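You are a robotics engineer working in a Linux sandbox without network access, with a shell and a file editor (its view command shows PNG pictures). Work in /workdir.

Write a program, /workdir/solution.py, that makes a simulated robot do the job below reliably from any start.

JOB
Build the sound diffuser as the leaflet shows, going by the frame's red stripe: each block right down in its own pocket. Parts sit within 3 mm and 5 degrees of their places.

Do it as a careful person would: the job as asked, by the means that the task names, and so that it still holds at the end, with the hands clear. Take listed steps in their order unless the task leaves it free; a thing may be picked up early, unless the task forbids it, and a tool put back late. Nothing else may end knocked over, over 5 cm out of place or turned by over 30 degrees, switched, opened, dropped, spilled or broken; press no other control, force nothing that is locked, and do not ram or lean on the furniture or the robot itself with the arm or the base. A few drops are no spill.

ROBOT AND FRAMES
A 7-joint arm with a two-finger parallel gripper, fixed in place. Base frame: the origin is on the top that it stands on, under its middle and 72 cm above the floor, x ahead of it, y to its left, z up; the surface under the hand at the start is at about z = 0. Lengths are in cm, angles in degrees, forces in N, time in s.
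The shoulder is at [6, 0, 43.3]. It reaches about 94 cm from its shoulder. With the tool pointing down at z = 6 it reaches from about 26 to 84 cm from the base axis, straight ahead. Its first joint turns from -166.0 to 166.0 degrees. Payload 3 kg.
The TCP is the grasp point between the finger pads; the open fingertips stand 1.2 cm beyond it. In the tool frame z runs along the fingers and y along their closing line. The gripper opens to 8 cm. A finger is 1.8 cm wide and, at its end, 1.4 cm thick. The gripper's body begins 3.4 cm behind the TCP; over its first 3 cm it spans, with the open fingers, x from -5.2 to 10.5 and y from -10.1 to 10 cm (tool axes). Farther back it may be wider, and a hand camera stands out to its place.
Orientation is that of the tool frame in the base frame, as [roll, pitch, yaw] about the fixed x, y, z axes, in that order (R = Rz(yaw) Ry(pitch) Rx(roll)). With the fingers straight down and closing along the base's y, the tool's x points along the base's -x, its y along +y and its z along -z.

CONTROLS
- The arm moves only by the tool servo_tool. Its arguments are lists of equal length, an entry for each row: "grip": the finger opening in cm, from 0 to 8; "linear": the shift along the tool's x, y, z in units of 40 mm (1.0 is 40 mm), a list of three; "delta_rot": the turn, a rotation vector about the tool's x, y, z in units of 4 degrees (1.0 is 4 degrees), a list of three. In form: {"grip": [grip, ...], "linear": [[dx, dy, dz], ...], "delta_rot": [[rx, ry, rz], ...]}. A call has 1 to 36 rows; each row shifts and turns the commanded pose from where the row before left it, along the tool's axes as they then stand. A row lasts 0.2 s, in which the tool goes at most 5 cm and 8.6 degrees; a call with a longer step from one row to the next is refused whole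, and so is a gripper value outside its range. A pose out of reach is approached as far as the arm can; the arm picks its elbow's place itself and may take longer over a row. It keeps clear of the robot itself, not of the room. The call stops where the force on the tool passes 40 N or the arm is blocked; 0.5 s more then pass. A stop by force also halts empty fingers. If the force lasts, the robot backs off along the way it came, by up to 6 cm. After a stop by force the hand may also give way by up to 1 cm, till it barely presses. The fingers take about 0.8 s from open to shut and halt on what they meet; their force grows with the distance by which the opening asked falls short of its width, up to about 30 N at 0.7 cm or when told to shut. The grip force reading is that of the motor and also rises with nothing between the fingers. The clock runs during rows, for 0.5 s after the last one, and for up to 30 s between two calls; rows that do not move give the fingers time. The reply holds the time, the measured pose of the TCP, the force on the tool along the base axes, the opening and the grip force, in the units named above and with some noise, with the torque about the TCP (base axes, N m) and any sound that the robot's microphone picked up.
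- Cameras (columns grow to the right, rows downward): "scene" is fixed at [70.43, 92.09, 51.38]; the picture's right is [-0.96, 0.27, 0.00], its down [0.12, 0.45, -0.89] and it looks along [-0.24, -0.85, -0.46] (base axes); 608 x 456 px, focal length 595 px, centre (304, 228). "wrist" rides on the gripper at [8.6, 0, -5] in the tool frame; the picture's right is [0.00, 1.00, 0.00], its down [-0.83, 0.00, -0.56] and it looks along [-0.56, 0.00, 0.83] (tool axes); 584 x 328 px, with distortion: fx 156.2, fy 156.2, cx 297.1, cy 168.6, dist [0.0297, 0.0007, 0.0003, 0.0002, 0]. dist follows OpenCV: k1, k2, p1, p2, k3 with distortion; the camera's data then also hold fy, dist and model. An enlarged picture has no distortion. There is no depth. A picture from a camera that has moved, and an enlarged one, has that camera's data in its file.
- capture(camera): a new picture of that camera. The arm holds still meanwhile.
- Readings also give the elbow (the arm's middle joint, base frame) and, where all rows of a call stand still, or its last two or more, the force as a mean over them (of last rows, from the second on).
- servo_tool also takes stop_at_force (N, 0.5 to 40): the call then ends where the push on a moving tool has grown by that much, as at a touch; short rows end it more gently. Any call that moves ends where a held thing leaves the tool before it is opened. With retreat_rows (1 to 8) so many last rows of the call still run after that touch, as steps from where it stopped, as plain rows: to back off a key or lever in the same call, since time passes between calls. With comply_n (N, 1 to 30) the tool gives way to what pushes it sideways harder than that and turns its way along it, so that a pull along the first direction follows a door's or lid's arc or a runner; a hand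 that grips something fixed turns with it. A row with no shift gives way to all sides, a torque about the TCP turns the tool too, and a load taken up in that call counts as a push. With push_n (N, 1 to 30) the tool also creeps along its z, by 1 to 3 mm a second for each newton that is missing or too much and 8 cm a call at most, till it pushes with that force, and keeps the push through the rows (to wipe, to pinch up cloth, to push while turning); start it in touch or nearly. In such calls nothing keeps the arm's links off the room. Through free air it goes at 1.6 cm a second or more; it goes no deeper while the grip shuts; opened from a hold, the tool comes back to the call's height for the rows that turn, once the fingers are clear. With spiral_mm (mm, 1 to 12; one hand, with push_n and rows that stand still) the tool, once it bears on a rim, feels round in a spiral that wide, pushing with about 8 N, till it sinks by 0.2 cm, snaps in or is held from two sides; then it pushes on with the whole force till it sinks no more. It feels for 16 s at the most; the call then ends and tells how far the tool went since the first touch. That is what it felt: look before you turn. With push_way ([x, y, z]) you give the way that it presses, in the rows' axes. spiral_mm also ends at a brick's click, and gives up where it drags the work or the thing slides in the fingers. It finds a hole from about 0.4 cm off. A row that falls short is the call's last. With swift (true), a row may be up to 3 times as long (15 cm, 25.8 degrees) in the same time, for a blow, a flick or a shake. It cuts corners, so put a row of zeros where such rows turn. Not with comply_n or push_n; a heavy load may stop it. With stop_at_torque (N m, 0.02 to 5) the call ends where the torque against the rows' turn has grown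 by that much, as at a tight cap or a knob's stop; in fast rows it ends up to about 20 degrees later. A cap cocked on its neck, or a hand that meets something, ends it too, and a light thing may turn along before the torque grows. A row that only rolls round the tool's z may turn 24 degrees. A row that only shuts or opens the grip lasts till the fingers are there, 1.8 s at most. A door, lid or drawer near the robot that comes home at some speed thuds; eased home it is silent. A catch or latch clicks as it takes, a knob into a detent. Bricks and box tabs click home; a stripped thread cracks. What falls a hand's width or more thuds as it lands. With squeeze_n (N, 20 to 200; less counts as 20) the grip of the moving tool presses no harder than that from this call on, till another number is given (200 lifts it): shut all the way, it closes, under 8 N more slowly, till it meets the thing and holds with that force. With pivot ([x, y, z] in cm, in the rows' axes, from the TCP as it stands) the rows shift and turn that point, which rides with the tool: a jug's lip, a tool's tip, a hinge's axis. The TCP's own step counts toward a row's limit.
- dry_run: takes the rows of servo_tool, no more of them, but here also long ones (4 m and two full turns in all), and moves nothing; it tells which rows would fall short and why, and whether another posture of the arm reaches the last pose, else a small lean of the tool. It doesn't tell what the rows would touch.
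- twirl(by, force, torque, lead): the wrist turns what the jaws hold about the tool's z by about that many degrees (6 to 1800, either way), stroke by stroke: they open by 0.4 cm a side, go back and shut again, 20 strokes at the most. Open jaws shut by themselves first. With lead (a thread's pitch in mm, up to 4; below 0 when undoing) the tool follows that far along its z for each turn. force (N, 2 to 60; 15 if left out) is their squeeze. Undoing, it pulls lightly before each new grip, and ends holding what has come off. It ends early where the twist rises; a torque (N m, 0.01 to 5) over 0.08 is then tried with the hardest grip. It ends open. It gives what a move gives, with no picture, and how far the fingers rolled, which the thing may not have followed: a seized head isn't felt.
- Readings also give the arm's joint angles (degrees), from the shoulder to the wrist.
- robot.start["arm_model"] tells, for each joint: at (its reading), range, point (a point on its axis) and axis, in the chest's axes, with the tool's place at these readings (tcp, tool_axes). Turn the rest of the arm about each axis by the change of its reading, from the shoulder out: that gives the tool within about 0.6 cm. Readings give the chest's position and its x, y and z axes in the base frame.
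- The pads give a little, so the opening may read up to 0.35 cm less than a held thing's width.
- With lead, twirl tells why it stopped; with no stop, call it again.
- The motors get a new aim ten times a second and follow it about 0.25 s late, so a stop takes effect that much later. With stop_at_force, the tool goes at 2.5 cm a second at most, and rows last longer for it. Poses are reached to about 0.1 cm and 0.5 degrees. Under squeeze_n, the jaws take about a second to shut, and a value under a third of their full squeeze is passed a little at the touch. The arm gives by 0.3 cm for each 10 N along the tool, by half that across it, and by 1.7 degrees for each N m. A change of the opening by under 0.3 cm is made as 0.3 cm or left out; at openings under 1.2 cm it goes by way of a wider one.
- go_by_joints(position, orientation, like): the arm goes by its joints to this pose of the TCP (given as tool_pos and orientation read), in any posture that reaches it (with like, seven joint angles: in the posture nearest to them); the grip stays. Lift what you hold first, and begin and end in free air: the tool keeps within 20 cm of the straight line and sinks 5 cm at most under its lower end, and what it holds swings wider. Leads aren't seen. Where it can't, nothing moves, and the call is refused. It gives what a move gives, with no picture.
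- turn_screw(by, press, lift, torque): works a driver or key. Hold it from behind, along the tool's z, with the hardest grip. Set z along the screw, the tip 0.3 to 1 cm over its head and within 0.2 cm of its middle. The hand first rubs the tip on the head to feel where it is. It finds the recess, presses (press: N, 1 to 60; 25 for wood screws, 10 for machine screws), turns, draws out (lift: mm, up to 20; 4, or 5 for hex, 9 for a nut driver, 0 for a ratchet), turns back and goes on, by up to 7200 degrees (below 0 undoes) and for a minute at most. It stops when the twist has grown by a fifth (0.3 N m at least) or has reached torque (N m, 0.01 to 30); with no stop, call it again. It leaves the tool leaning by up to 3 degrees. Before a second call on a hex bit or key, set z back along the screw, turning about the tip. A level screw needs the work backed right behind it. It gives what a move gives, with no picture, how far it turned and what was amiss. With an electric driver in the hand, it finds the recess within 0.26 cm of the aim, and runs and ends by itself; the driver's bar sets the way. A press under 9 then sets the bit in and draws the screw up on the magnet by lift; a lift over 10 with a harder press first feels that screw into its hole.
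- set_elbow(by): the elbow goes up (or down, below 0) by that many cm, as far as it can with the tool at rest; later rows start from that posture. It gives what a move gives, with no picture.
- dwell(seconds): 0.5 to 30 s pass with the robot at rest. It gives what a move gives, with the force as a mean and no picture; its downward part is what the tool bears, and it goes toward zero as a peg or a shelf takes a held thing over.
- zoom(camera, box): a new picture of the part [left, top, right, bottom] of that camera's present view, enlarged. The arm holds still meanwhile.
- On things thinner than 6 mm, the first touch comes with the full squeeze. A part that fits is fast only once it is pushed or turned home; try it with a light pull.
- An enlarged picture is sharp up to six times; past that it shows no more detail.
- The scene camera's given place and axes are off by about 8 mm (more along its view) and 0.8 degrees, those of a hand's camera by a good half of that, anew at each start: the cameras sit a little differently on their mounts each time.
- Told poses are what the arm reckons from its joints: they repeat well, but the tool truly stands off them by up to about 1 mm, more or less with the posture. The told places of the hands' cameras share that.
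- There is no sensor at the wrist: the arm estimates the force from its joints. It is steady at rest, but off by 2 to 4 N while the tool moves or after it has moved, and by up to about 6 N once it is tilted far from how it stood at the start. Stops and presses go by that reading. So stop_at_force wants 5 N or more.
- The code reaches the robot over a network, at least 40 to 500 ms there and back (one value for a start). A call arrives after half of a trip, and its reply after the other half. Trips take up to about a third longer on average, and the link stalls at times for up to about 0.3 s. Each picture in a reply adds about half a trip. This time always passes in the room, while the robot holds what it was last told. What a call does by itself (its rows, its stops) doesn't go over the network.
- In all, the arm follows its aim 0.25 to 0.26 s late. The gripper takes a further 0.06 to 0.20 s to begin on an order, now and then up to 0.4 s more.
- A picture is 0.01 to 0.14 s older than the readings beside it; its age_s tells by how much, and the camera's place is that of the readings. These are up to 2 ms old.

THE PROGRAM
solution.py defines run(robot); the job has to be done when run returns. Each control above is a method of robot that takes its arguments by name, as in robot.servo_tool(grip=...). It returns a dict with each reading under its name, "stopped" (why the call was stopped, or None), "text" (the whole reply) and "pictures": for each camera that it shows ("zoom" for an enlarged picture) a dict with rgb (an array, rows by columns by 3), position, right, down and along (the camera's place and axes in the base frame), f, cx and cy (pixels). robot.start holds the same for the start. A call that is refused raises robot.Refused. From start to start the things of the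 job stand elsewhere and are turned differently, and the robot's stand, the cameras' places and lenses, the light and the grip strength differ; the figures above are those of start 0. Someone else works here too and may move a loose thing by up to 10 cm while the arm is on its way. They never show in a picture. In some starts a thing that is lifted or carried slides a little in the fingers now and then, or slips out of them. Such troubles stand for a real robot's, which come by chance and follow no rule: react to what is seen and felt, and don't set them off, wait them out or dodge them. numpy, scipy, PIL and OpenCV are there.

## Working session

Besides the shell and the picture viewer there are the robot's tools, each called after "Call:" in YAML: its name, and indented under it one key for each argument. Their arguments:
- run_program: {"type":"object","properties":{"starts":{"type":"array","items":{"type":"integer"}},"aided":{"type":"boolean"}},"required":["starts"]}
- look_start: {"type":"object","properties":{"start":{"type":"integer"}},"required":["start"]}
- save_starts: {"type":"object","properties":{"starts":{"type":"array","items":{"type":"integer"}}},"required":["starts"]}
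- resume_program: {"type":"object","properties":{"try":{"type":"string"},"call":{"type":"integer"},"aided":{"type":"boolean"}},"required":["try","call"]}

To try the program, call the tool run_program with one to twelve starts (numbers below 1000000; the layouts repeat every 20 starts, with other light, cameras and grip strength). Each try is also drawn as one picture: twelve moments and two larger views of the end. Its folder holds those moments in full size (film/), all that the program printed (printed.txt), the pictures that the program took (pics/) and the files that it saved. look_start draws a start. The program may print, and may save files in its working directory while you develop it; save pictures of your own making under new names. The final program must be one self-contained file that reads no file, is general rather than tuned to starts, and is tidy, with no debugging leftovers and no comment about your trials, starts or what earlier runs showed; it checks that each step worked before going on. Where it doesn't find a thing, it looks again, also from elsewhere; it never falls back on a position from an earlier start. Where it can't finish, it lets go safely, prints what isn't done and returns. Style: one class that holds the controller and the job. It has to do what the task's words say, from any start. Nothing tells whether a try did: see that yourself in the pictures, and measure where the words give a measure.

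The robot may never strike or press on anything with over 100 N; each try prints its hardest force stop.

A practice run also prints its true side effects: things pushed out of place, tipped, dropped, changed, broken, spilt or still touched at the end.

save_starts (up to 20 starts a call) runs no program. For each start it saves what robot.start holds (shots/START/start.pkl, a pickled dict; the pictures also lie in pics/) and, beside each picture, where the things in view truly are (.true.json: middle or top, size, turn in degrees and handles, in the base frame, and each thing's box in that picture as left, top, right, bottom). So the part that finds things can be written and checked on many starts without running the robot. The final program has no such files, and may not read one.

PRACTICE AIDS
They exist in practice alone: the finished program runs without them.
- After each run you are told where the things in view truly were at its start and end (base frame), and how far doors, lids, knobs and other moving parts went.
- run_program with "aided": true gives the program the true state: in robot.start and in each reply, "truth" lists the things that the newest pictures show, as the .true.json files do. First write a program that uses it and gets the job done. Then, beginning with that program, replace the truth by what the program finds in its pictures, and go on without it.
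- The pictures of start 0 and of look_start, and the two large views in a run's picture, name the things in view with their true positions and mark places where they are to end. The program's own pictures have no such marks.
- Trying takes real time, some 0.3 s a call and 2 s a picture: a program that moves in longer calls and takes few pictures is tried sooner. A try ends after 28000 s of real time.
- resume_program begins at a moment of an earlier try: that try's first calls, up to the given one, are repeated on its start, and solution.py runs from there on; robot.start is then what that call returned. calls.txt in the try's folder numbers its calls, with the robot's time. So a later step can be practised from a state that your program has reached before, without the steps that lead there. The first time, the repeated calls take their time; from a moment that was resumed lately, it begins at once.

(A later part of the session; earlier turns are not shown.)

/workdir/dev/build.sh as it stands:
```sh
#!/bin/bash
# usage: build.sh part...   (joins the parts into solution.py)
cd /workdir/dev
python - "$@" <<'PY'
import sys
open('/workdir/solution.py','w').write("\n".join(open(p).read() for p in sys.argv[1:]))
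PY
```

```bash
cd /workdir/dev; cat p5_job.py; cat rec.py; cat all.sh
```

```text
    # ------------------------------------------------------------------ choosing a move

    def find_parking(self):
        """Finds plain, bare places before the frame, where blocks can wait or be taken anew."""
        spots = place(self.frame, flat_grid(np.arange(-34, 35, 2.0), np.arange(-29, -16, 2.0), -TABLE_DEPTH))
        spots = spots[abs(norm(spots[..., :2], axis=-1) - 56) < 17]
        patches = spots[:, None] + flat_grid(*[np.linspace(-4, 4, 17)] * 2).reshape(-1, 3) @ self.frame[:3, :3].T
        plain, marked = np.zeros((2, len(spots)), bool)
        for part in np.array_split(spots[np.argsort(spots @ self.frame[:3, 0])], 3):
            for view in self.views_of(part.mean(0), count=1):
                tints = np.float32(tint(cv2.GaussianBlur(view.rgb, (0, 0), 2) / self.white))
                rough = abs(tints[..., 2] - cv2.GaussianBlur(tints[..., 2], (0, 0), 6)) > 0.03
                odd = np.float32(rough | (abs(tints[..., :2]).max(-1) > 0.2))
                seen = self.in_sight(view, patches, self.standing_boxes(), margin=0.8).all(1)
                even = sample(odd, self.project(view, patches)).mean(1) < 0.01
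                plain, marked = plain | seen & even, marked | seen & ~even
        self.parking = spots[plain & ~marked]
        if DEBUG: print("  parking", len(spots), plain.sum(), len(self.parking))

    def parking_poses(self, block):
        """Poses in which the block can be set down at the best free parking place: standing, then lying."""
        others = np.array([box[:2, 3] for box, _ in self.standing_boxes(but=block)]).reshape(-1, 1, 2)
        apart = norm(others - self.parking[:, :2], axis=-1).min(0, initial=11)
        if not (apart > 6.5).any():
            return np.zeros((0, 4, 4))
        merit = apart - 0.1 * abs(norm(self.parking[:, :2], axis=1) - 56) + 0.2 * self.parking @ self.frame[:3, 1]
        spot = self.parking[np.where(apart > 6.5, merit, -np.inf).argmax()]
        rotations = self.frame[:3, :3] @ turn_about(2, np.arange(0, 360, 45.0))
        poses = pose(spot, np.concatenate([rotations, rotations @ turn_about(1, 90)]))
        return raised(poses, abs(poses[:, 2, :3]) @ block.half)

    def rate_poses(self, tools, block, opening, floor):
        """What it costs to come down to each tool pose with the block, and which blocks are in the way."""
        others = [other for other in self.blocks if other is not block]
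        costs, in_way = np.full(tools.shape[:-2], np.inf), np.zeros(tools.shape[:-2] + (len(others),), bool)
        able = reachable(tools) & (tools[..., 2, 2] < -0.45)
        poses, halves = self.hand_boxes(tools[able], opening)
        things = self.fixtures() + self.standing_boxes(but=block)
        fingers, hand = (np.min([self.gaps((raised(poses[:, part], height), halves[part]), things, limit=1.5)
                                 for height in (0, 3, 6)], axis=0) for part in (slice(4), slice(4, None)))
        room = np.minimum(fingers, hand - 0.3)
        fixed = len(things) - len(others)
        free = (room[:, :fixed].min(1) > 0.1) & (lowest(poses, halves).min(1) > np.broadcast_to(floor, able.shape)[able])
        in_way[able] = room[:, fixed:] < 0.1
        span, bend, roll = posture(tools[able])
        strain = (np.maximum(span - SPAN_MAX + 1.5, 0) + np.maximum(SPAN_MIN + 1 - span, 0)) / 2
        strain += np.maximum(abs(roll + 45) - 110, 0) / 50 + np.maximum(5 - bend, 0) / 20
        tightness = np.maximum(0.8 - np.where(room < 0.1, 1, room)[:, fixed:].min(1, initial=1), 0)
        costs[able] = np.where(free, lean_of(tools[able]) / 40 + strain + tightness, np.inf)
        return costs, in_way

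    def best_move(self, block, targets, target_costs, precise):
        """The cheapest way to take the block to one of the target poses, with the blocks in its way."""
        holds, share = grips(block.kind)
        alike = block.pose @ SYMMETRIES
        picks, puts = alike[:, None] @ holds, targets[:, None] @ holds
        pick_costs, pick_in_way = self.rate_poses(picks, block, OPEN, lowest(block.pose, block.half) + 0.75)
        put_costs, put_in_way = self.rate_poses(puts, block, SIDE + 0.6, lowest(targets, block.half)[:, None] + 0.75)
        for tool in self.blocked:
            pick_costs += 3 * ((norm(picks[..., :3, 3] - tool[:3, 3], axis=-1) < 1.5)
                               & (norm(turn_between(picks, tool), axis=-1) < 25))
        if precise:
            camera_dip = np.degrees(np.arcsin(puts[..., 2, 0]))
            put_costs += (np.maximum(-camera_dip - 8, 0) / 5) ** 2 + (np.maximum(camera_dip - 15, 0) / 10) ** 2
        in_way = pick_in_way[:, None] | put_in_way
        costs = (pick_costs[:, None] + put_costs + target_costs[:, None] + 2 * (1 - share) + 6 * in_way.sum(-1)
                 + abs(posture(picks)[2][:, None] - posture(puts)[2]) / 300)
        if not np.isfinite(costs).any():
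            return None
        which, target, hold = at = np.unravel_index(costs.argmin(), costs.shape)
        others = [other for other in self.blocks if other is not block]
        return SimpleNamespace(block=block, start=alike[which], hold=holds[hold], target=targets[target],
                               cost=costs[at], pocket=None, in_way=[others[i] for i in np.nonzero(in_way[at])[0]])

    def move_to_pocket(self, block):
        pockets = [pocket for pocket in self.empty_pockets() if self.plan[pocket] == block.kind]
        seats = np.array([self.seat(pocket) for pocket in pockets])
        on_top = self.gaps((raised(seats, 1.0)[:, None], block.half[None]), self.standing_boxes(but=block))
        crowding = 50.0 * (on_top.min(1, initial=1) < 0.1)
        move = self.best_move(block, (seats[:, None] @ QUARTER_TURNS).reshape(-1, 4, 4), crowding.repeat(4), True)
        if move:
            move.pocket = pockets[norm(seats[:, :3, 3] - move.target[:3, 3], axis=1).argmin()]
        return move

    def move_to_parking(self, block):
        targets = self.parking_poses(block)
        return self.best_move(block, targets, 5 + 5.0 * (lean_of(targets) > 45), False) if len(targets) else None

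    def next_move(self, kind):
        """The move that best gets a block of the kind nearer to its pocket, or clears its way."""
        loose = [block for block in self.blocks if block.pocket is None]
        on_frame = [block for block in loose if (abs(place(inv(self.frame), block.pose[None, :3, 3])[0, :2])
                                                 < FRAME_HALF + 1).all()]
        moves = []
        for block in on_frame or [block for block in loose if block.kind == kind]:
            moves += [self.move_to_parking(block), self.move_to_pocket(block) if block.kind == kind else None]
        for _ in range(5):
            move = min(filter(None, moves), key=lambda move: move.cost, default=None)
            if move is None or not move.in_way:
                return move
            moves = [self.move_to_parking(block) for block in move.in_way]
        return None

    # ------------------------------------------------------------------ making a move

    def hover_over(self, tool, height):
        """The pose straight above the tool pose in which the hand is higher than the given height."""
        poses, halves = self.hand_boxes(tool[None], OPEN)
        return kept_off_shoulder(raised(tool, max(height - lowest(poses, halves).min(), 0)))

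    def rise(self):
        self.follow(kept_off_shoulder(line(self.tool, self.hover_over(self.tool, BLOCK_TOPS + 2.5), step=2.0)))

    def holding(self):
        return abs(self.reading["width"] - SIDE) < 0.4

    def take(self, move):
        """Looks at the block once more and takes it. Tells whether it is in the hand."""
        block = move.block
        self.opening = OPEN
        top = 2 * block.pose[2, 3] - lowest(block.pose, block.half)
        if not self.travel(self.hover_over(move.start @ move.hold, max(top + 3, BLOCK_TOPS + 2))):
            self.blocked.append(move.start @ move.hold)
            return False
        view = self.look()
        gone = self.gone_blocks([view])
        block.pose = move.start
        agreement = self.refine(block, [view], loose=0.4, sinking=0.04)
        if DEBUG: print("  refined", (block.pose[:3, 3] - move.start[:3, 3]).round(2), round(agreement, 2), [(b.kind, b.pose[:3, 3].round(1)) for b in gone])
        if agreement < 0.35 or gone:
            spots = [other.pose[:3, 3] for other in gone or [block]]
            for other in gone or [block]:
                self.forget(other)
            self.survey(spots[:1])
            return False
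        grasp = block.pose @ move.hold
        self.follow(kept_off_shoulder(line(self.tool, self.hover_over(grasp, self.tool[2, 3] - 2), step=1.0)))
        stopped = self.feel_to(grasp)
        if DEBUG: print("  down", stopped, (self.tool[:3, 3] - grasp[:3, 3]).round(2), turn_between(grasp, self.tool).round(1))
        if norm(self.tool[:3, 3] - grasp[:3, 3]) < 0.4:
            self.set_fingers(0)
            if self.holding():
                block.in_hand = centred(inv(self.tool) @ block.pose)
                block.pocket, self.held = None, block
                return True
        self.blocked.append(grasp)
        self.set_fingers(OPEN)
        self.rise()
        self.forget(block)
        self.survey([grasp[:3, 3]])
        return False

    def measure_hold(self, view):
        """Finds how the block sits in the fingers now. Tells whether that could be seen."""
        block = self.held
        expected = view.tool @ block.in_hand
        evidences = [self.evidence(view, [other for other in self.blocks if other is not block])]
        found, score = self.search_pose(block.kind, expected[None].repeat(20, 0), [view], evidences,
                                        (0.35, 0, 0.5, 0, 7, 0))
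        fits = [self.align(guess, self.block_edge_finder(block), [view], (0.25, 0.1, 0.3, 1, 3, 1),
                           (0.45, 0.3, 0.2, 0.12, 0.08))[:2] for guess in (expected, found)]
        fitted, agreement = fits[int(fits[1][1] > fits[0][1] + 0.08)]
        if DEBUG: print("  in hand", (inv(expected) @ fitted)[:3, 3].round(2), turn_between(expected, fitted).round(1), np.round([fits[0][1], fits[1][1], score], 2))
        if agreement > 0.35:
            block.in_hand = inv(view.tool) @ fitted
        return agreement > 0.35

    def aim(self, move):
        """Carries the block over its target and looks. Gives the tool pose that sets it down."""
        block = self.held
        near = [2 * box[2, 3] - lowest(box, half) for box, half in self.standing_boxes()
                if norm(box[:2, 3] - move.target[:2, 3]) < 12]
        clear = max(near + [self.frame[2, 3] + FRAME_TOP]) + 2.0 - lowest(move.target, block.half)
        for _ in range(3):
            goal = move.target @ inv(block.in_hand)
            if not self.travel(raised(goal, clear)) or not self.holding():
                return None
            view = self.look(place(self.tool @ block.in_hand, box_corners(block.half + 0.8)))
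            if not self.measure_hold(view) and move.pocket:
                return None
            target = move.target
            if move.pocket:
                frame, agreement, doubt = self.align(self.frame, self.measure_frame, [self.look(self.frame_outline(1))],
                                                     (0.1, 0.1, 0.03, 1e-3, 1e-3, 0.4), (0.4, 0.25, 0.15, 0.12))
                if DEBUG: print("  frame", (inv(self.frame) @ frame)[:3, 3].round(2), turn_between(self.frame, frame).round(2), round(agreement, 2), doubt[:2].round(3))
                if agreement > 0.5:
                    target = frame @ inv(self.frame) @ target
            new_goal = target @ inv(block.in_hand)
            if norm(turn_between(goal, new_goal)) < 4 and norm(goal[:3, 3] - new_goal[:3, 3]) < 0.8:
                break
        return new_goal

    def insert(self, move):
        """Lowers the block into its pocket. Tells whether it went right down."""
        block = self.held
        for force in (8, 12, 16):
            goal = self.aim(move)
            if goal is None:
                return False
            if not self.feel_to(raised(goal, self.tool[2, 3] - goal[2, 3] - 0.8), raised(goal, FRAME_TOP + 0.8)):
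                self.feel_to(raised(goal, FRAME_TOP + 0.3), raised(goal, -0.1), force=force, step=0.2)
            height = self.tool[2, 3] - goal[2, 3]
            if DEBUG: print("  insert", (self.tool[:3, 3] - goal[:3, 3]).round(2), self.reading["ft_force"], self.reading["ft_torque"], bool(self.reading["stopped"]))
            if not self.holding():
                return False
            if height < 0.35:
                return True
        return False

    def park(self, move):
        """Sets the block down on the table. Tells whether the table was felt."""
        goal = self.aim(move)
        if goal is None:
            return False
        self.follow(line(self.tool, raised(goal, 2.0), step=1.0))
        touched = self.feel_to(raised(goal, -1.0), force=6, step=0.2)
        if DEBUG: print("  park", touched, (self.tool[:3, 3] - goal[:3, 3]).round(2), self.reading["ft_force"])
        if not touched:
            self.parking = self.parking[norm(self.parking[:, :2] - move.target[:2, 3], axis=1) > 6]
        return touched and self.holding()

    def let_go(self):
        block, self.held = self.held, None
        block.pose = self.tool @ block.in_hand
        self.set_fingers(SIDE + 0.7)
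        self.rise()

    def put_aside(self):
        """Sets the held block down anywhere safe, however it sits in the fingers."""
        for _ in range(3):
            targets = self.parking_poses(self.held)[:8]
            tools = targets @ inv(self.held.in_hand)
            if not self.holding() or not reachable(tools).any():
                return
            costs = np.where(reachable(tools), abs(posture(tools)[2] - posture(self.tool)[2]), np.inf)
            if self.park(SimpleNamespace(target=targets[costs.argmin()], pocket=None)):
                return

    def make_move(self, move):
        """Takes a block to its pocket or to a parking place, and checks where it ended."""
        block = move.block
        if DEBUG: print(self.reading["time_s"], "move", block.kind, block.pose[:3, 3].round(1), "to", move.pocket or move.target[:3, 3].round(1), "lean", np.degrees(np.arcsin([(move.start @ move.hold)[2, 0], (move.target @ move.hold)[2, 0]])).round(), "cost", move.cost.round(1))
        if not self.take(move):
            return
        done = self.insert(move) if move.pocket else self.park(move)
        if not done:
            self.put_aside()
        self.let_go()
        if done:
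            block.pose = move.target
            view = self.look(place(block.pose, box_corners(block.half + 3)))
            agreement = self.refine(block, [view], *((0.06, 0.6) if move.pocket else (0.4, 0.15)))
            block.pocket = self.pocket_of(block)
            if DEBUG: print("  left", (block.pose[:3, 3] - move.target[:3, 3]).round(2), round(agreement, 2), block.pocket)
            if agreement > 0.35 and block.pocket == move.pocket and self.is_there(block, [view]) is not False:
                return
        self.forget(block)
        self.survey([block.pose[:3, 3]])

    # ------------------------------------------------------------------ the job

    def empty_pockets(self):
        filled = [block.pocket for block in self.blocks]
        return [pocket for pocket in self.plan if pocket not in filled]

    def build(self):
        """Follows the leaflet's steps, lowest blocks first, and checks the whole at the end."""
        first_view = self.find_frame()
        self.read_leaflet()
        self.calibrate([first_view])
        self.survey()
        self.find_parking()
        checked = False
        for _ in range(70):
            kinds = [kind for kind in KINDS if kind in map(self.plan.get, self.empty_pockets())]
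            if not kinds and checked:
                return
            checked = not kinds
            if checked:
                self.survey([self.frame[:3, 3]])
                continue
            move = self.next_move(kinds[0])
            if move is None:
                self.blocks = [block for block in self.blocks if block.pocket]
                self.survey()
                move = self.next_move(kinds[0])
            if move is None:
                raise Unfinished(f"no {kinds[0]} block can be found or reached")
            self.make_move(move)
        raise Unfinished("too many moves went wrong")

    def run(self):
        try:
            self.build()
            print("The diffuser is built.")
        except (Unfinished, self.robot.Refused) as trouble:
            if self.held:
                self.put_aside()
                self.let_go()
            empty = [f"{self.plan[pocket]} in row {pocket[0] + 1}, column {pocket[1] + 1}"
                     for pocket in self.empty_pockets()]
            print(f"Not finished: {trouble}. Not in place: {'; '.join(empty) or 'all blocks'}.")


def run(robot):
    DiffuserBuilder(robot).run()


class _Recorder:
    def __init__(self, robot):
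        self._r, self.start, self.Refused, self.log = robot, robot.start, robot.Refused, []

    def __getattr__(self, name):
        def call(**kw):
            try:
                r = getattr(self._r, name)(**kw)
            except self._r.Refused as e:
                self.log.append((name, kw, str(e)))
                raise
            s = dict(r)
            s["pictures"] = {c: dict(p, rgb=cv2.imencode(".png", np.ascontiguousarray(p["rgb"]))[1]) for c, p in r.get("pictures", {}).items()}
            self.log.append((name, kw, s))
            if r.get("stopped") and "changed by as much" not in r["stopped"] or "sound" in r.get("text", ""):
                print("  !!", len(self.log), name, r.get("stopped"), [l for l in r["text"].splitlines() if "sound" in l], r.get("tool_pos"), r.get("joint angles"))
            return r
        return call


_run = run


def run(robot):
    import pickle, sys
    keep, sys.stdout = sys.stdout, open('debug.txt', 'w')
    rec = _Recorder(robot)
    try:
        _run(rec)
    finally:
        pickle.dump((robot.start, rec.log), open("log.pkl", "wb"))
        sys.stdout.close()
        sys.stdout = keep
        lines = open("debug.txt").read().splitlines()
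        print(sum(" move " in l for l in lines), "moves,", sum("left the tool" in l for l in lines), "slips,", sum("  insert" in l for l in lines), "inserts;", lines[-1][:300])
./build.sh p0_head.py p1_motion.py p2_frame.py p3_leaflet.py p4_blocks.py p5_job.py "$@"
```

```bash
cd /workdir; grep -v "there?" runs/009_start18/debug.txt | cut -c1-170 | awk 'NR<=260'; ls runs/009_start18 runs/009_start3; ls runs/009_start3/pics | wc -l
```

```text
frame [56.75 20.    1.44] 0.99
    elbow [-40.4, -0.8, 44.4, 135.6, 0.8, 44.9, 3.3] [0. 0. 0.] 14.2
    elbow [-53.9, 2.1, 65.1, 141.2, -46.5, 31.4, 94.5] [0. 0. 0.] 20.7
    elbow [-2.9, 27.3, 28.3, 106.3, -48.8, 50.0, 98.4] [0.   0.03 0.  ] 26.7
    elbow [-1.0, 41.3, 16.1, 96.5, 9.1, 56.1, 49.7] [0.03 0.   0.11] 37.3
    elbow [-15.9, 12.5, 36.4, 145.5, -5.0, 7.8, -18.1] [0.01 0.   0.  ] 49.2
calibrated [56.821 19.455  2.145] -134.9 0.9 6 [-0.4   0.15 -0.55] [-0.16 -0.26  0.35]
white [196.55371 182.12695 181.75293]
    elbow [2.4, 23.0, 15.7, 138.1, -16.5, 20.4, -94.1] [ 0.06  0.02 -0.01] 57.6
  seed teal [ 78.         -18.           0.74546466] 0.34 1 0.67
  seed brown [64.         -6.          3.74546466] 0.33 2 0.45
    elbow [12.6, -16.7, 4.9, 171.2, 3.7, 25.7, -16.0] [ 0.    0.01 -0.01] 75.7
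  seed brown [64.         -6.          3.74546466] 0.37 3 0.38
    elbow [16.0, 60.8, 20.2, 53.9, -18.7, 68.1, -176.2] [-0.02  0.02 -0.02] 103.5
    elbow [4.3, 13.7, 31.6, 135.2, -13.0, 34.0, -164.1] [0. 0. 0.] 109.6
    elbow [11.1, 6.8, 45.4, 145.6, -10.1, 29.6, -174.9] [0.01 0.   0.01] 115.1
  seed brown [64.         -6.          3.74546466] 0.4 3 0.41
  seed brown [51.         74.          6.74546466] 0.37 1 0.64
  seed brown [51.         74.          3.74546466] 0.33 1 0.59
  seed brown [50.         69.          7.74546466] 0.31 1 0.64
    elbow [6.2, -7.3, 39.3, 159.4, 10.8, 26.7, -114.7] [-0.01  0.    0.  ] 123.5
    elbow [21.0, 25.5, 27.1, 123.6, -20.1, 35.2, -27.6] [-0.01 -0.02 -0.01] 148.8
    elbow [15.1, 10.6, 31.9, 146.5, -13.6, 25.2, -31.1] [0. 0. 0.] 153.9
  parking 120 120 120
156.8 move cream [39.3 11.5  2.5] to (2, 1) lean [10. 10.] cost 2.8
    elbow [17.3, -6.7, 37.2, 167.4, 12.9, 18.1, -47.9] [0. 0. 0.] 160.1
  refined [ 0.07  0.04 -0.  ] 0.98 []
  down False [0.04 0.16 0.06] [ 0.2 -0.  -0.1]
  in hand [0.02 0.03 0.03] [-0.2  1.3 -0.1] [1.   0.77 0.76]
  frame [-0.04  0.01  0.05] [-0.   -0.   -0.03] 0.97 [0.011 0.012]
  insert [-0.05  0.01 -0.02] [1.4, -1.1, 0.2] [-0.02, 0.02, -0.04] True
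  left [-0.02  0.02  0.02] 0.8 (2, 1)
189.7 move teal [51.4 -0.2  4.5] to [46.2 32.9  3.3] lean [ 0. -0.] cost 5.1
  refined [ 0.04  0.07 -0.01] 1.0 []
  down False [-0.03  0.06 -0.08] [-0.2 -0.2 -0.1]
  in hand [-0.02  0.02  0.07] [-0.  -0.5 -0.1] [1.   0.73 0.8 ]
  park True [ 0.03 -0.04 -0.02] [0.6, -2.0, 2.0]
  left [-0.   -0.04 -0.03] 1.0 None
223.5 move cream [44.1 -3.   2.5] to (0, 1) lean [ 0. -0.] cost 1.4
  refined [0.05 0.13 0.  ] 0.93 []
  down False [ 0.02  0.01 -0.05] [-0.2  0.1  0. ]
  in hand [-0.02  0.01  0.04] [ 0.   0.3 -0. ] [1.   0.57 0.76]
  frame [-0.02 -0.11  0.01] [ 0.   -0.    0.03] 0.88 [0.012 0.017]
  insert [ 0.06 -0.01 -0.01] [-0.3, -1.0, 3.0] [0.11, -0.08, 0.01] False
  left [ 0.04  0.05 -0.09] 0.79 (0, 1)
255.3 move orange [39.3  1.9  3.5] to [37.7 24.4  2.3] lean [-0.  0.] cost 6.4
  refined [ 0.04  0.12 -0.01] 0.98 []
  down False [0.02 0.05 0.02] [-0.1 -0.2  0.4]
  in hand [-0.03  0.03  0.03] [-0.  -0.6  0. ] [1.   0.7  0.81]
  park True [-0.07  0.08  0.04] [-1.4, -1.0, 0.1]
  left [-0.09  0.06 -0.07] 1.0 None
286.2 move cream [34.5  6.7  2.6] to (2, 3) lean [10. 10.] cost 2.0
  refined [-0.    0.01 -0.  ] 0.84 []
  down False [ 0.01 -0.    0.04] [0.3 0.3 0.4]
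  in hand [-0.1   0.04 -0.  ] [-0.   1.6  0.1] [1.  1.  0.7]
  frame [-0.06 -0.03  0.01] [-0.    0.    0.12] 0.93 [0.014 0.016]
  insert [-0.01 -0.05 -0.01] [-0.1, -1.2, 1.8] [0.17, -0.14, -0.08] True
  left [ 0.02 -0.01 -0.01] 0.89 (2, 3)
317.0 move brown [69.7 32.1  5.5] to [54.7 41.4  4.3] lean [-0.  0.] cost 5.0
  refined [-0.02  0.09 -0.  ] 0.91 []
  down False [ 0.03 -0.02 -0.13] [-0.1 -0.1 -0.2]
  in hand [-0.02  0.    0.07] [-0.3 -0.5 -0. ] [0.79 0.71 0.78]
  park True [ 0.02  0.06 -0.01] [0.4, 2.3, 1.1]
  left [ 0.06  0.03 -0.03] 1.0 None
343.5 move teal [79.3 22.4  4.5] to [37.7 41.3  3.3] lean [0. 0.] cost 5.0
  refined [-0.05  0.16  0.  ] 0.93 []
  down False [0.02 0.06 0.16] [-0.4  0.  -0. ]
  in hand [-0.02  0.03  0.08] [ 0.2 -0.9  0. ] [1.   0.68 0.83]
  park True [-0.01  0.02  0.03] [0.1, 0.0, 0.2]
  left [ 0.02 -0.02 -0.05] 1.0 None
373.6 move cream [74.5 27.3  2.6] to (3, 0) lean [-0.  0.] cost 0.8
  refined [ 0.01  0.04 -0.01] 0.96 []
  down False [0.03 0.02 0.06] [0.3 0.1 0. ]
  in hand [-0.04  0.03  0.03] [-0.1 -0.8  0. ] [1.  1.  0.7]
  frame [-0.02  0.03  0.01] [0.   0.   0.15] 0.83 [0.025 0.022]
  insert [0.03 0.04 0.06] [0.2, -1.3, 3.6] [0.1, 0.06, 0.03] False
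  left [ 0.01 -0.   -0.03] 0.66 (3, 0)
404.7 move teal [70.  42.9  4.5] to [46.2 49.8  3.3] lean [0. 0.] cost 5.7
  refined [ 0.02  0.04 -0.  ] 0.98 []
  down False [ 0.07 -0.05  0.04] [-0.   0.1  0.2]
  in hand [-0.    0.01  0.1 ] [-0.3 -0.6 -0.1] [1.   0.86 0.82]
  park True [0.07 0.01 0.07] [-0.2, -1.4, 0.4]
  left [ 0.03 -0.01 -0.02] 1.0 None
435.7 move brown [79.2 41.8  5.6] to [29.2 32.8  4.3] lean [-20. -20.] cost 8.3
    elbow [48.9, 41.1, 2.0, 105.0, -0.7, 34.0, -129.1] [0.01 0.08 0.07] 438.8
  refined [ 0.01 -0.01 -0.02] 0.89 []
  down False [-0.04 -0.04  0.02] [ 0.1 -0.  -0.1]
  in hand [-0.07  0.02  0.03] [ 0.  -0.1 -0.1] [1.   0.82 0.82]
  park True [ 0.02 -0.04  0.04] [1.1, -0.7, 0.3]
  left [ 0.02 -0.12 -0.04] 1.0 None
468.6 move cream [74.4 36.9  2.6] to (1, 4) lean [10. 10.] cost 2.5
  refined [ 0.04 -0.01  0.  ] 1.0 []
  down False [-0.   -0.03 -0.18] [-0.  -0.1  0.1]
  in hand [ 0.05  0.01 -0.06] [-0.1  0.6 -0.1] [0.95 0.46 0.67]
  frame [ 0.04 -0.09  0.01] [-0.    0.    0.06] 1.0 [0.017 0.018]
  insert [ 0.02 -0.01 -0.02] [-0.3, 1.2, 3.7] [0.09, 0.11, 0.03] False
  left [-0.05  0.03 -0.19] 0.8 (1, 4)
501.7 move orange [64.8 36.9  3.5] to (3, 3) lean [0. 0.] cost 0.0
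    elbow [32.8, 26.5, -15.5, 132.8, 4.0, 31.1, -30.7] [0.01 0.03 0.  ] 505.4
  refined [ 0.04  0.   -0.01] 0.89 []
  down False [-0.03  0.05 -0.03] [ 0.2 -0.1 -0.2]
  in hand [-0.12  0.03  0.01] [-0.1 -0.9  0.1] [1.   0.69 0.8 ]
  frame [ 0.02 -0.01  0.01] [-0.   -0.    0.08] 0.91 [0.014 0.022]
  insert [ 0.03 -0.03 -0.02] [-0.1, 0.9, 2.9] [-0.1, 0.06, 0.03] True
  left [-0.03 -0.06 -0.08] 1.0 (3, 3)
536.0 move orange [37.6 24.4  2.3] to (0, 3) lean [-0. -0.] cost 0.5
  refined [-0.06  0.04 -0.01] 0.98 [('orange', array([49.7, 20.8,  4.4])), ('cream', array([52.5, 12.4,  3.3]))]
  seed orange [50.         21.          5.74546466] 0.81 3 0.65
  found orange 0.65 [49.64 20.74  4.5 ] 0.0 0.68
  seed cream [53.         12.          3.74546466] 0.59 3 0.69
  found cream 0.69 [52.58 12.18  3.86] 0.0 0.45
558.6 move cream [52.6 12.2  3.9] to (1, 4) lean [-0.  0.] cost 1.1
    elbow [25.4, 23.5, -17.9, 120.1, 11.4, 57.9, -0.4] [-0.01  0.01 -0.04] 563.5
  refined [-0.15 -0.1  -0.01] 0.64 []
  down False [-0.05 -0.02 -0.02] [-0.  -0.3 -0.5]
  in hand [-0.28  0.03 -0.33] [-0.2 -1.  -0. ] [1.   0.73 0.67]
  frame [ 0.06 -0.02  0.01] [-0.    0.    0.25] 0.98 [0.021 0.019]
  insert [-0.   -0.04  0.11] [-0.2, -0.5, 1.1] [0.07, 0.09, 0.1] True
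  left [-0.01 -0.01 -0.16] 0.77 (1, 4)
592.2 move orange [37.6 24.5  2.3] to (0, 3) lean [-0. -0.] cost 0.6
  refined [ 0.08 -0.01 -0.  ] 1.0 [('orange', array([49.6, 20.7,  4.5])), ('cream', array([52.6, 12.4,  3.3]))]
  seed orange [50.         21.          5.74546466] 0.82 3 0.65
  found orange 0.65 [49.65 20.72  4.48] 0.0 0.67
  seed cream [53.         12.          3.74546466] 0.64 3 0.69
  found cream 0.69 [52.57 12.17  4.02] 0.0 0.4
612.3 move cream [52.6 12.2  4. ] to (1, 4) lean [-0.  0.] cost 1.1
  refined [0.06 0.1  0.  ] 0.5 []
  down False [-0.12  0.09 -0.07] [-0.3 -0.1  0.1]
  in hand [ 0.    0.03 -0.11] [-0.1 -0.4 -0. ] [0.74 0.54 0.63]
  frame [ 0.07 -0.02  0.01] [-0.    0.    0.16] 0.98 [0.021 0.021]
  insert [-0.   -0.01  0.48] [2.1, -0.4, 1.2] [-0.14, 0.13, -0.07] True
  in hand [-0.01  0.   -0.43] [ 0.1 -0.6  0.1] [1.   1.   0.66]
  frame [ 0.06 -0.07  0.01] [-0.    0.    0.17] 0.99 [0.02  0.019]
  insert [0.02 0.03 0.04] [-1.4, 0.1, 3.0] [-0.04, 0.12, 0.12] False
  left [-0.02  0.02 -0.05] 0.8 (1, 4)
655.3 move orange [37.6 24.5  2.3] to (0, 3) lean [-0. -0.] cost 0.5
  refined [-0.05  0.01 -0.01] 0.96 [('cream', array([58.2, 23.7,  3.5])), ('cream', array([52.6, 12.4,  3.4]))]
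    elbow [58.1, 23.2, -27.0, 120.8, 16.2, 39.1, 20.4] [-0.01  0.03  0.01] 668.6
  found cream 0.82 [58.1  23.61  3.41] 0.0 0.53
  found cream 0.73 [52.55 12.31  3.45] 0.0 0.66
677.0 move orange [37.6 24.5  2.3] to (0, 3) lean [-0. -0.] cost 0.5
  refined [-0.03 -0.01 -0.01] 0.98 [('orange', array([49.6, 20.7,  4.5]))]
    elbow [68.9, 11.4, -34.5, 138.9, 12.4, 32.2, 24.4] [-0.01  0.    0.  ] 693.0
  seed orange [50.         21.          4.74546466] 0.8 3 0.66
  found orange 0.66 [49.64 20.72  4.48] 0.0 0.65
701.2 move orange [37.6 24.5  2.2] to (0, 3) lean [-0. -0.] cost 0.6
    elbow [33.7, 24.4, -26.5, 120.5, 15.6, 58.5, -3.1] [ 0.    0.04 -0.02] 706.2
  refined [ 0.01 -0.02 -0.01] 0.96 [('orange', array([49.6, 20.7,  4.5]))]
  seed orange [50.         21.          5.74546466] 0.83 3 0.64
  found orange 0.64 [49.67 20.73  4.51] 0.0 0.65
725.5 move orange [37.6 24.5  2.2] to (0, 3) lean [-0. -0.] cost 0.6
  refined [ 0.04  0.   -0.01] 1.0 [('cream', array([58.1, 23.6,  3.4]))]
  found cream 0.84 [58.11 23.58  3.45] 0.0 0.55
749.5 move orange [37.6 24.5  2.2] to (0, 3) lean [-0. -0.] cost 0.5
  refined [ 0.    0.02 -0.01] 0.98 [('orange', array([49.7, 20.7,  4.5]))]
  seed orange [50.         21.          4.74546466] 0.82 3 0.65
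  found orange 0.65 [49.64 20.75  4.47] 0.0 0.64
773.4 move orange [37.6 24.5  2.2] to (0, 3) lean [-0. -0.] cost 0.6
  refined [-0.04  0.   -0.  ] 0.89 [('orange', array([49.6, 20.8,  4.5]))]
  seed orange [50.         21.          5.74546466] 0.82 3 0.66
  found orange 0.66 [49.66 20.72  4.47] 0.0 0.66
796.1 move orange [37.6 24.5  2.2] to (0, 3) lean [-0. -0.] cost 0.6
  refined [ 0.02 -0.01 -0.01] 0.98 [('cream', array([52.6, 12.3,  3.4])), ('orange', array([49.7, 20.7,  4.5]))]
    elbow [41.1, -1.0, -30.4, 153.4, -1.2, 27.2, 41.8] [0. 0. 0.] 812.1
  found orange 0.72 [49.65 20.78  4.45] 0.0 0.68
  found cream 0.8 [52.57 12.39  3.53] 0.0 0.59
820.9 move orange [37.6 24.5  2.2] to (0, 3) lean [-0. -0.] cost 0.6
  refined [ 0.02 -0.01 -0.01] 1.0 [('orange', array([49.6, 20.8,  4.4]))]
  seed orange [50.         21.          5.74546466] 0.82 3 0.66
  found orange 0.66 [49.65 20.73  4.46] 0.0 0.65
844.5 move orange [37.6 24.5  2.2] to (0, 3) lean [-0. -0.] cost 0.6
  refined [-0.04  0.   -0.01] 0.96 [('cream', array([63.9, 18.1,  3.4])), ('orange', array([49.7, 20.7,  4.5]))]
  found cream 0.78 [63.82 18.01  3.48] 0.0 0.63
  found orange 0.82 [49.69 20.72  4.48] 0.0 0.82
869.5 move orange [37.6 24.5  2.2] to (0, 3) lean [-0. -0.] cost 0.6
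  refined [ 0.02  0.01 -0.  ] 0.98 [('orange', array([49.7, 20.7,  4.5]))]
  seed orange [50.         21.          5.74546466] 0.82 3 0.62
  found orange 0.62 [49.66 20.74  4.47] 0.0 0.63
892.6 move orange [37.6 24.5  2.2] to (0, 3) lean [-0. -0.] cost 0.6
  refined [ 0.   -0.02 -0.01] 0.98 [('orange', array([49.7, 20.7,  4.5]))]
  seed orange [50.         21.          5.74546466] 0.83 3 0.67
  found orange 0.67 [49.66 20.72  4.45] 0.0 0.66
915.7 move orange [37.6 24.5  2.2] to (0, 3) lean [-0. -0.] cost 0.6
  refined [ 0.01  0.   -0.  ] 0.98 [('orange', array([49.7, 20.7,  4.5]))]
  seed orange [50.         21.          5.74546466] 0.83 3 0.67
  found orange 0.67 [49.67 20.73  4.5 ] 0.0 0.65
938.7 move orange [37.6 24.5  2.2] to (0, 3) lean [-0. -0.] cost 0.6
  refined [ 0.02  0.01 -0.  ] 1.0 [('cream', array([52.6, 12.4,  3.5])), ('orange', array([49.7, 20.7,  4.5]))]
  found orange 0.72 [49.62 20.8   4.41] 0.0 0.66
  found cream 0.8 [52.56 12.4   3.51] 0.0 0.61
962.6 move orange [37.6 24.5  2.2] to (0, 3) lean [-0. -0.] cost 0.6
  refined [ 0.01 -0.03 -0.  ] 0.98 [('orange', array([49.6, 20.8,  4.4]))]
  seed orange [50.         21.          5.74546466] 0.83 3 0.65
  found orange 0.65 [50.1  20.31  5.07] 90.0 0.45
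986.3 move orange [50.1 20.3  5.1] to [46.2 41.4  1.7] lean [0. 0.] cost 10.3
  refined [-0.01  0.15 -0.  ] 0.64 []
  down False [-0.01  0.01 -0.06] [0.1 0.  0.1]
  in hand [ 0.05  0.03 -0.13] [-0.1 -0.3  0.1] [0.63 0.6  0.62]
  park True [0.   0.05 1.18] [0.1, 0.1, 2.1]
  left [ 0.07 -0.03 -0.  ] 0.68 None
1017.8 move orange [37.7 24.4  2.2] to (0, 3) lean [-0. -0.] cost 0.6
  refined [-0.04  0.03 -0.  ] 1.0 []
  down False [-0.    0.04 -0.12] [ 0.1  0.1 -0.2]
  in hand [0.01 0.03 0.15] [-0.   0.3  0.1] [0.93 0.62 0.75]
  frame [ 0.04 -0.06 -0.  ] [0.   0.   0.26] 0.95 [0.013 0.018]
  insert [ 0.05  0.06 -0.02] [1.1, -0.7, 3.1] [-0.22, 0.16, 0.12] False
  left [ 0.01  0.04 -0.1 ] 0.77 (0, 3)
1050.0 move orange [34.5 -3.   3.6] to (1, 0) lean [10. 10.] cost 1.1
  refined [ 0.05  0.17 -0.02] 1.0 []
  down False [-0.05 -0.    0.04] [0.3 0.1 0.2]
  in hand [-0.07  0.01 -0.02] [-0.2 -0.6 -0.1] [1.   0.84 0.78]
  frame [ 0.06 -0.04  0.03] [-0.   -0.    0.23] 0.88 [0.017 0.014]
  insert [ 0.04 -0.02 -0.01] [1.0, -0.7, 2.0] [-0.09, 0.16, 0.03] True
  left [-0.07 -0.04 -0.09] 0.84 (1, 0)
1082.5 move orange [79.3 32.1  3.5] to (3, 3) lean [-10. -10.] cost 1.5
  refined [-0.04  0.11 -0.01] 0.96 []
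  down False [0.05 0.02 0.01] [ 0.3 -0.  -0.2]
  in hand [-0.05  0.02  0.1 ] [-0.2 -0.5 -0.1] [0.92 0.77 0.81]
  frame [0.04 0.03 0.01] [-0.   -0.    0.26] 0.9 [0.015 0.02 ]
  insert [0.04 0.04 0.02] [-1.4, 1.3, 4.4] [-0.18, -0.05, 0.03] False
  left [-0.01 -0.04 -0.06] 1.0 (3, 3)
1116.0 move orange [29.7  1.8  3.6] to (3, 1) lean [10. 10.] cost 2.5
    elbow [6.6, 25.6, 16.0, 136.2, 7.8, 23.5, -121.4] [ 0.    0.04 -0.02] 1118.9
  refined [-0.02  0.13 -0.01] 0.88 []
  down False [-0.06  0.06 -0.02] [-0.3 -0.2  0.4]
  in hand [-0.09  0.02 -0.04] [-0.1 -0.1 -0. ] [0.83 0.58 0.73]
  frame [ 0.1 -0.   0. ] [-0.   -0.    0.15] 0.94 [0.012 0.015]
  insert [ 0.06  0.01 -0.03] [0.0, -0.1, -1.1] [0.12, -0.17, -0.08] False
  left [-0.02 -0.04 -0.15] 0.8 (3, 1)
1150.2 move orange [46.3 41.3  1.7] to [37.7 24.4  1.7] lean [ 0. -0.] cost 10.8
    elbow [41.5, 34.5, -12.7, 116.7, 7.4, 39.1, -21.1] [0.04 0.03 0.04] 1153.0
  refined [-0.   -0.04 -0.  ] 0.43 [('cream', array([63.8, 18. ,  3.5]))]
  found cream 0.81 [63.84 17.97  3.47] 0.0 0.62
1172.1 move orange [46.2 41.3  1.7] to [37.7 24.4  1.7] lean [ 0. -0.] cost 10.7
  refined [-0.04  0.05 -0.  ] 0.54 [('cream', array([63.8, 18. ,  3.5]))]
  found cream 0.78 [63.83 17.95  3.53] 0.0 0.59
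1196.4 move orange [46.2 41.3  1.7] to [37.7 24.4  1.7] lean [ 0. -0.] cost 10.7
  refined [ 0.03  0.   -0.  ] 0.48 [('cream', array([63.8, 17.9,  3.5]))]
  found cream 0.79 [63.82 17.97  3.47] 0.0 0.66
1221.1 move orange [46.2 41.3  1.7] to [37.7 24.4  1.7] lean [ 0. -0.] cost 10.8
  refined [ 0.03  0.   -0.  ] 0.5 [('cream', array([63.8, 18. ,  3.5]))]
  found cream 0.79 [63.83 17.95  3.52] 0.0 0.62
1245.9 move orange [46.3 41.3  1.7] to [37.7 24.4  1.7] lean [ 0. -0.] cost 10.8
  refined [-0.   -0.02 -0.  ] 0.52 [('cream', array([63.8, 17.9,  3.5]))]
  found cream 0.79 [63.83 17.98  3.47] 0.0 0.64
1270.8 move orange [46.3 41.3  1.7] to [37.7 24.4  1.7] lean [ 0. -0.] cost 10.7
  refined [-0.04  0.04 -0.  ] 0.54 [('cream', array([63.8, 18. ,  3.5]))]
  found cream 0.79 [63.83 17.96  3.47] 0.0 0.62
1295.2 move orange [46.2 41.4  1.7] to [37.7 24.4  1.7] lean [ 0. -0.] cost 10.7
  refined [ 0.05 -0.06 -0.  ] 0.61 [('cream', array([63.8, 18. ,  3.5]))]
    elbow [38.6, 20.3, -15.6, 123.1, 8.8, 37.7, -13.2] [ 0.04 -0.07  0.01] 1313.2
  found cream 0.79 [63.84 17.96  3.5 ] 0.0 0.62
1321.7 move orange [46.3 41.3  1.7] to [37.7 24.4  1.7] lean [ 0. -0.] cost 10.7
  refined [-0.06  0.08 -0.  ] 0.5 [('cream', array([63.8, 18. ,  3.5]))]
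  found cream 0.8 [63.84 17.97  3.51] 0.0 0.61
1346.3 move orange [46.2 41.4  1.7] to [37.7 24.4  1.7] lean [ 0. -0.] cost 10.7
  refined [ 0.03 -0.05 -0.  ] 0.59 [('cream', array([63.8, 18. ,  3.5]))]
  gone orange [46.2 41.3  1.7]
  found orange 0.87 [45.68 41.04  2.27] 0.0 0.91
  found cream 0.78 [63.82 17.98  3.5 ] 0.0 0.64
runs/009_start18:
calls.txt
debug.txt
film
film.png
log.pkl
pics
printed.txt
solution.py

runs/009_start3:
calls.txt
debug.txt
film
film.png
log.pkl
pics
printed.txt
solution.py
602
```

```bash
cd /workdir/dev; cat tools.py common.py; cat p2_frame.py
```

```text
import numpy as np, cv2, pickle, json
from PIL import Image
from scipy.spatial.transform import Rotation as Rot
def proj(p,P):
    d=np.asarray(P,float)-p['position']; z=d@p['along']; x=d@p['right']/z; y=d@p['down']/z
    if 'dist' in p:
        k1,k2,p1,p2,k3=p['dist']; r2=x*x+y*y; g=1+k1*r2+k2*r2*r2
        x,y=x*g+2*p1*x*y+p2*(r2+2*x*x), y*g+p1*(r2+2*y*y)+2*p2*x*y
    u=np.stack([p['cx']+p['f']*x-.5,p['cy']+p.get('fy',p['f'])*y-.5],-1); u[z<=0]=-1e4
    return u
def ortho(p,O,a,b,ra,rb,s):
    A,B=np.meshgrid(np.arange(*ra,1/s),np.arange(*rb,1/s))
    P=np.array(O)+A[...,None]*np.array(a)+B[...,None]*np.array(b)
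    u=proj(p,P).astype(np.float32)
    return cv2.remap(p['rgb'],u[...,0],u[...,1],cv2.INTER_LINEAR)
def grid(im,ra,rb,s,step):
    im=im.copy()
    for a in range(int(np.ceil(ra[0]/step))*step,int(ra[1]),step):
        x=int(round((a-ra[0])*s)); im[::4,x]=(0,255,0); cv2.putText(im,str(a),(x+2,10),0,.35,(255,255,0))
    for b in range(int(np.ceil(rb[0]/step))*step,int(rb[1]),step):
        y=int(round((b-rb[0])*s)); im[y,::4]=(0,255,0); cv2.putText(im,str(b),(2,y-2),0,.35,(255,255,0))
    return im
def pic(r): return list(r['pictures'].values())[0]
def save(im,n='z'): Image.fromarray(im).save(f'/workdir/dev/{n}.png')
def tile(ims,n):
    H=max(i.shape[0] for i in ims); W=max(i.shape[1] for i in ims)
    ims=[np.pad(i,((0,H-i.shape[0]),(0,W-i.shape[1]),(0,0))) for i in ims]
    while len(ims)%n: ims.append(np.zeros_like(ims[0]))
    return np.vstack([np.hstack(ims[i:i+n]) for i in range(0,len(ims),n)])
def load(run,start='*'):
    import glob
    d=glob.glob(f'/workdir/runs/{run:03d}_start{start}')[0]
    start,log=pickle.load(open(d+'/log.pkl','rb'))
    for n,kw,r in log:
        if isinstance(r,dict):
            for p in r['pictures'].values(): p['rgb']=cv2.imdecode(p['rgb'],1)
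    return start,log
def shots(log):
    "list of (index, picture, last reading)"
    out=[];last=None
    for i,(n,kw,r) in enumerate(log):
        if not isinstance(r,dict): continue
        if 'tool_pos' in r: last=r
        for p in r['pictures'].values(): out.append((i,p,last))
    return out
import sys,json,glob,pickle; sys.path.insert(0,'/workdir')
from solution import *
import tools
def truth(s):
    out={}
    for f in glob.glob(f'/workdir/shots/{s%20}/pics/*.true.json'):
        d=json.load(open(f)); d=d if isinstance(d,list) else d['things']
        for t in d:
            if 'block' in t['name']: out[tuple(t['centre'])]=t
    res=[(t['name'].split()[0],np.array(t['centre']),t['yaw']) for t in out.values()]
    sh=-3.54 if s%20 in (0,1,9,15) else 0
    for k,p,a in (('brown',(79.3,41.7,5.5),-138),('orange',(39.5,1.8,3.5),-131),('teal',(84.1,36.9,4.5),-135)):
        p=np.array(p)+(sh,sh,0)
        if all(norm(p[:2]-q[:2])>3 for _,q,_ in res): res.append((k,p,a))
    return res
def truth_pose(k,p,a):
    if abs(p[2]-1.2-HEIGHTS[k]/2)>.8: return pose(p,turn_about(2,a)@turn_about(1,90))
    return pose(p,turn_about(2,a))
def prepared(s,run=7):
    "a builder with the frame calibrated from the collected pictures, and all views"
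    st,log=tools.load(run,s); S=tools.shots(log); j=DiffuserBuilder(SimpleNamespace(start=st)); V=[]
    for i,p,r in S: j.reading=r; V.append(j.make_view(p))
    c=(53.4,15.9,2.1) if s%20 in (0,1,9,15) else (56.9,19.5,2.1)
    j.frame=pose(c,turn_about(2,-135)); cal=[V[1]]+V[6:11]
    j.frame,ag,_=j.align(j.frame,j.measure_frame,cal,(1,1,2,1e-3,1e-3,3),(1.2,0.9,0.6,0.4,0.25,0.15,0.15),calibrate=True)
    rim = place(j.frame, flat_grid(np.linspace(-10, 10, 30), (8.4, 8.7), FRAME_TOP).reshape(-1, 3))
    j.white=np.median(np.vstack([sample(v.rgb, j.project(v, rim))[j.in_sight(v, rim)] for v in cal]),axis=0)
    a,b=j.find_plan(V[3]),j.find_plan(V[5]); j.plan=a.plan; j.leaflet=j.leaflet_box(a,b)
    return j,V
class Replay:
    "plays a logged run back to the program; raises Stop at the given call"
    class Refused(Exception): pass
    class Stop(Exception): pass
    def __init__(s,run,start,stop=10**9): s.start,s.log=tools.load(run,start); s.i=0; s.stop=min(stop,len(s.log))
    def __getattr__(s,name):
        def call(**kw):
            if s.i>=s.stop: raise s.Stop
            n,k,r=s.log[s.i]; s.i+=1
            if n!=name: print('diverged at',s.i,n,name); raise s.Stop
            if isinstance(r,str): raise s.Refused(r)
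            return r
        return call
def replay(run,start,stop=10**9,module=None):
    import solution
    m=module or solution; m.DEBUG=False
    r=Replay(run,start,stop); j=m.DiffuserBuilder(r)
    try: j.build()
    except (r.Stop,m.Unfinished) as e: print('ended',r.i,repr(e))
    m.DEBUG=True
    return j,r
def overlay(j,v,box,half,im=None,col=(0,255,0),scale=1):
    im=np.uint8(np.clip(255*(v.rgb/255)**.6,0,255)).copy() if im is None else im
    a,f,s=BLOCK_EDGES
    for t in np.linspace(-1,1,9):
        for p in j.project(v,place(box,(f+s+t*a)*half)):
            if (p>0).all() and (p<v.size-1).all(): im[int(round(p[1])),int(round(p[0]))]=col
    return im
    # ------------------------------------------------------------------ the frame

    def measure_frame(self, view, frame, reach):
        """Finds the frame's outline and the top and foot of those walls that face the camera."""
        points, darker, facing = FRAME_EDGES
        eye = place(inv(frame), self.camera(view)[None, :3, 3])[0] - points
        wall_width = WALL_TOP * view.f * (eye * facing).sum(1) / (eye ** 2).sum(1)
        keep = ~facing.any(1) | (wall_width > 2.5)
        keep &= (points[:, 2] > 0) | (-(eye * darker).sum(1) < 2.8 * eye[:, 2])
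        things = self.standing_boxes()
        if self.held:
            things.append((view.tool @ self.held.in_hand, self.held.half))
        keep &= self.in_sight(view, place(frame, points), things, margin=0.12)
        if not keep.any():
            return np.zeros((0, 3)), np.zeros((0, 2)), np.zeros((0, 2)), np.zeros(0)
        points, darker = points[keep], darker[keep] @ frame[:3, :3].T
        middle, normal, steps, pixels = self.cross_edges(
            view, place(frame, points), np.cross(darker, frame[:3, 2]), darker, reach)
        profile = np.exp(sample(view.log, pixels, np.nan).mean((2, 3)))
        fall = np.nan_to_num((profile[:, :-2] - profile[:, 2:]) / profile.mean(1, keepdims=True))
        offset, strength = self.strongest(fall, steps[1:-1])
        return points, middle + normal * offset[:, None], normal, (strength > 0.04) * 1.0

    def spot_frame(self, view):
        """The frame's rough pose: a pale rim with a red stripe, in the view laid flat."""
        cell, level = 0.4, 3.0
        ground = flat_grid(np.arange(0, 100, cell), np.arange(-85, 85, cell), level)
        rgb = sample(view.rgb, self.project(view, ground))
        pale, red = np.sqrt(rgb.min(-1) / 255), redness(rgb)
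        patch = flat_grid(*[np.arange(-42, 43) * cell] * 2)

        def contrast(image, here, there):
            kernel = (here / here.sum() - there / there.sum()).astype(np.float32)
            return np.tanh(np.maximum(cv2.filter2D(image, -1, kernel), 0) / 0.2)

        best = (-1.0, None)
        for heading in np.arange(0, 360, 4.0):
            local = (patch @ turn_about(2, heading))[..., :2]
            beyond = abs(local) - FRAME_HALF
            stripe = ((local > STRIPE[0]) & (local < STRIPE[1])).all(-1)
            rim, border = abs(beyond.max(-1) + 0.6) < 0.6, abs(beyond.max(-1) - 1.0) < 0.8
            score = contrast(red, stripe, beyond.max(-1) < 2) ** 2
            for axis, sign in product((0, 1), (-1, 1)):
                side = (beyond.argmax(-1) == axis) & (sign * local[..., axis] > 0)
                score *= contrast(pale, rim & side & ~stripe, border & side)
            at = np.unravel_index(score.argmax(), score.shape)
            if score[at] > best[0]:
                best = (score[at], pose(ground[at] - (0, 0, FRAME_TOP), turn_about(2, heading)))
        return best[1]

    def stripe_redness(self, view, frame):
        stripe = flat_grid(np.linspace(-3, 3, 13), (-8.8, -8.6, -8.4), FRAME_TOP)
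        return np.median(redness(sample(view.rgb, self.project(view, place(frame, stripe)))))

    def frame_outline(self, margin):
        return place(self.frame, box_corners((*(FRAME_HALF + margin), 1.0)))

    def find_frame(self):
        """Finds the frame with the hand's camera, first where the fixed camera suggests it."""
        scene = self.make_view(self.robot.start["pictures"]["scene"], on_hand=False)
        spots = [self.spot_frame(scene)[:3, 3]]
        spots += [(50 * np.cos(a), 50 * np.sin(a), 0) for a in np.radians([0, 35, -35, 70, -70])]
        for spot in spots:
            above = self.viewpoint(np.array(spot), 36, leans=(0.0,))
            if above is None or not self.travel(above):
                continue
            self.frame = self.spot_frame(self.look())
            view = self.look(self.frame_outline(3))
            self.frame, agreement, _ = self.align(self.frame, self.measure_frame, [view],
                                                  (1, 1, 2, 1e-3, 1e-3, 4), (1.2, 1.0, 0.7, 0.4, 0.3))
            print("frame", self.frame[:3, 3].round(2), round(agreement, 2))
            sides = [self.frame, self.frame @ pose(rotation=turn_about(2, 180))]
            red = [self.stripe_redness(view, side) for side in sides]
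            if agreement > 0.55 and max(red) > min(red) + 0.1:
                self.frame = sides[np.argmax(red)]
                return view
            self.frame = None
        raise Unfinished("the frame was not found")

    def calibrate(self, views):
        """Looks at the frame from all round, which fixes both it and the seat of the camera."""
        middle = self.frame[:3, 3]
        bearing = np.degrees(np.arctan2(middle[1], middle[0] - SHOULDER[0]))
        for roll, lean, height in ((115, -22, 17), (115, 22, 25), (200, 25, 21), (200, -18, 25), (285, 0, 19)):
            tool = self.viewpoint(middle, height, headings=(bearing + roll,), leans=(float(lean),))
            if tool is not None and self.travel(tool):
                views.append(self.look(self.frame_outline(1.5)))
        self.frame, agreement, _ = self.align(self.frame, self.measure_frame, views, (1, 1, 2, 1e-3, 1e-3, 3),
                                              (1.2, 0.9, 0.6, 0.4, 0.25, 0.15, 0.15), calibrate=True)
        print("calibrated", self.frame[:3, 3].round(3), np.degrees(np.arctan2(self.frame[1, 0], self.frame[0, 0])).round(2), round(agreement, 2), len(views), self.mount_error[:3, 3].round(2), turn_between(np.eye(4), self.mount_error).round(2))
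        if len(views) < 4 or agreement < 0.6:
            raise Unfinished("the frame could not be measured")
        rim = place(self.frame, flat_grid(np.linspace(-10, 10, 30), (8.4, 8.7), FRAME_TOP).reshape(-1, 3))
        colours = np.vstack([sample(view.rgb, self.project(view, rim))[self.in_sight(view, rim)] for view in views])
        self.white = np.median(colours, axis=0)
        print("white", self.white)
```

```bash
cd /workdir; grep -n "zoom" runs/009_start18/calls.txt | awk -F: '{print $2}' | cut -c1-100 | sed -n 95,125p; cat runs/009_start18/printed.txt | cut -c1-300 | tail -20
```

```text
287 721.4 s zoom
289 725.9 s zoom
291 734.9 s zoom
293 740.9 s zoom
295 745.5 s zoom
297 750.0 s zoom
299 759.2 s zoom
301 764.9 s zoom
303 769.4 s zoom
305 773.8 s zoom
307 782.0 s zoom
309 787.6 s zoom
311 792.0 s zoom
313 796.5 s zoom
315 804.7 s zoom
317 810.6 s zoom
320 816.1 s zoom
322 821.3 s zoom
324 830.5 s zoom
326 836.1 s zoom
328 840.5 s zoom
330 845.0 s zoom
332 854.2 s zoom
334 860.5 s zoom
336 864.7 s zoom
338 870.0 s zoom
340 878.7 s zoom
342 884.2 s zoom
344 888.6 s zoom
346 893.0 s zoom
348 901.7 s zoom
  File "solution.py", line 1338, in run
    _run(rec)
    ~~~~^^^^^
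  File "solution.py", line 1306, in run
    DiffuserBuilder(robot).run()
    ~~~~~~~~~~~~~~~~~~~~~~~~~~^^
  File "solution.py", line 1294, in run
    self.build()
    ~~~~~~~~~~^^
  File "solution.py", line 1280, in build
    self.survey([self.frame[:3, 3]])
    ~~~~~~~~~~~^^^^^^^^^^^^^^^^^^^^^
  File "solution.py", line 999, in survey
    self.discover(views)
    ~~~~~~~~~~~~~^^^^^^^
  File "solution.py", line 914, in discover
    votes *= untried * np.reshape(lacking, (-1, 1, 1, 1))
    ^^^^^
UnboundLocalError: cannot access local variable 'votes' where it is not associated with a value
```

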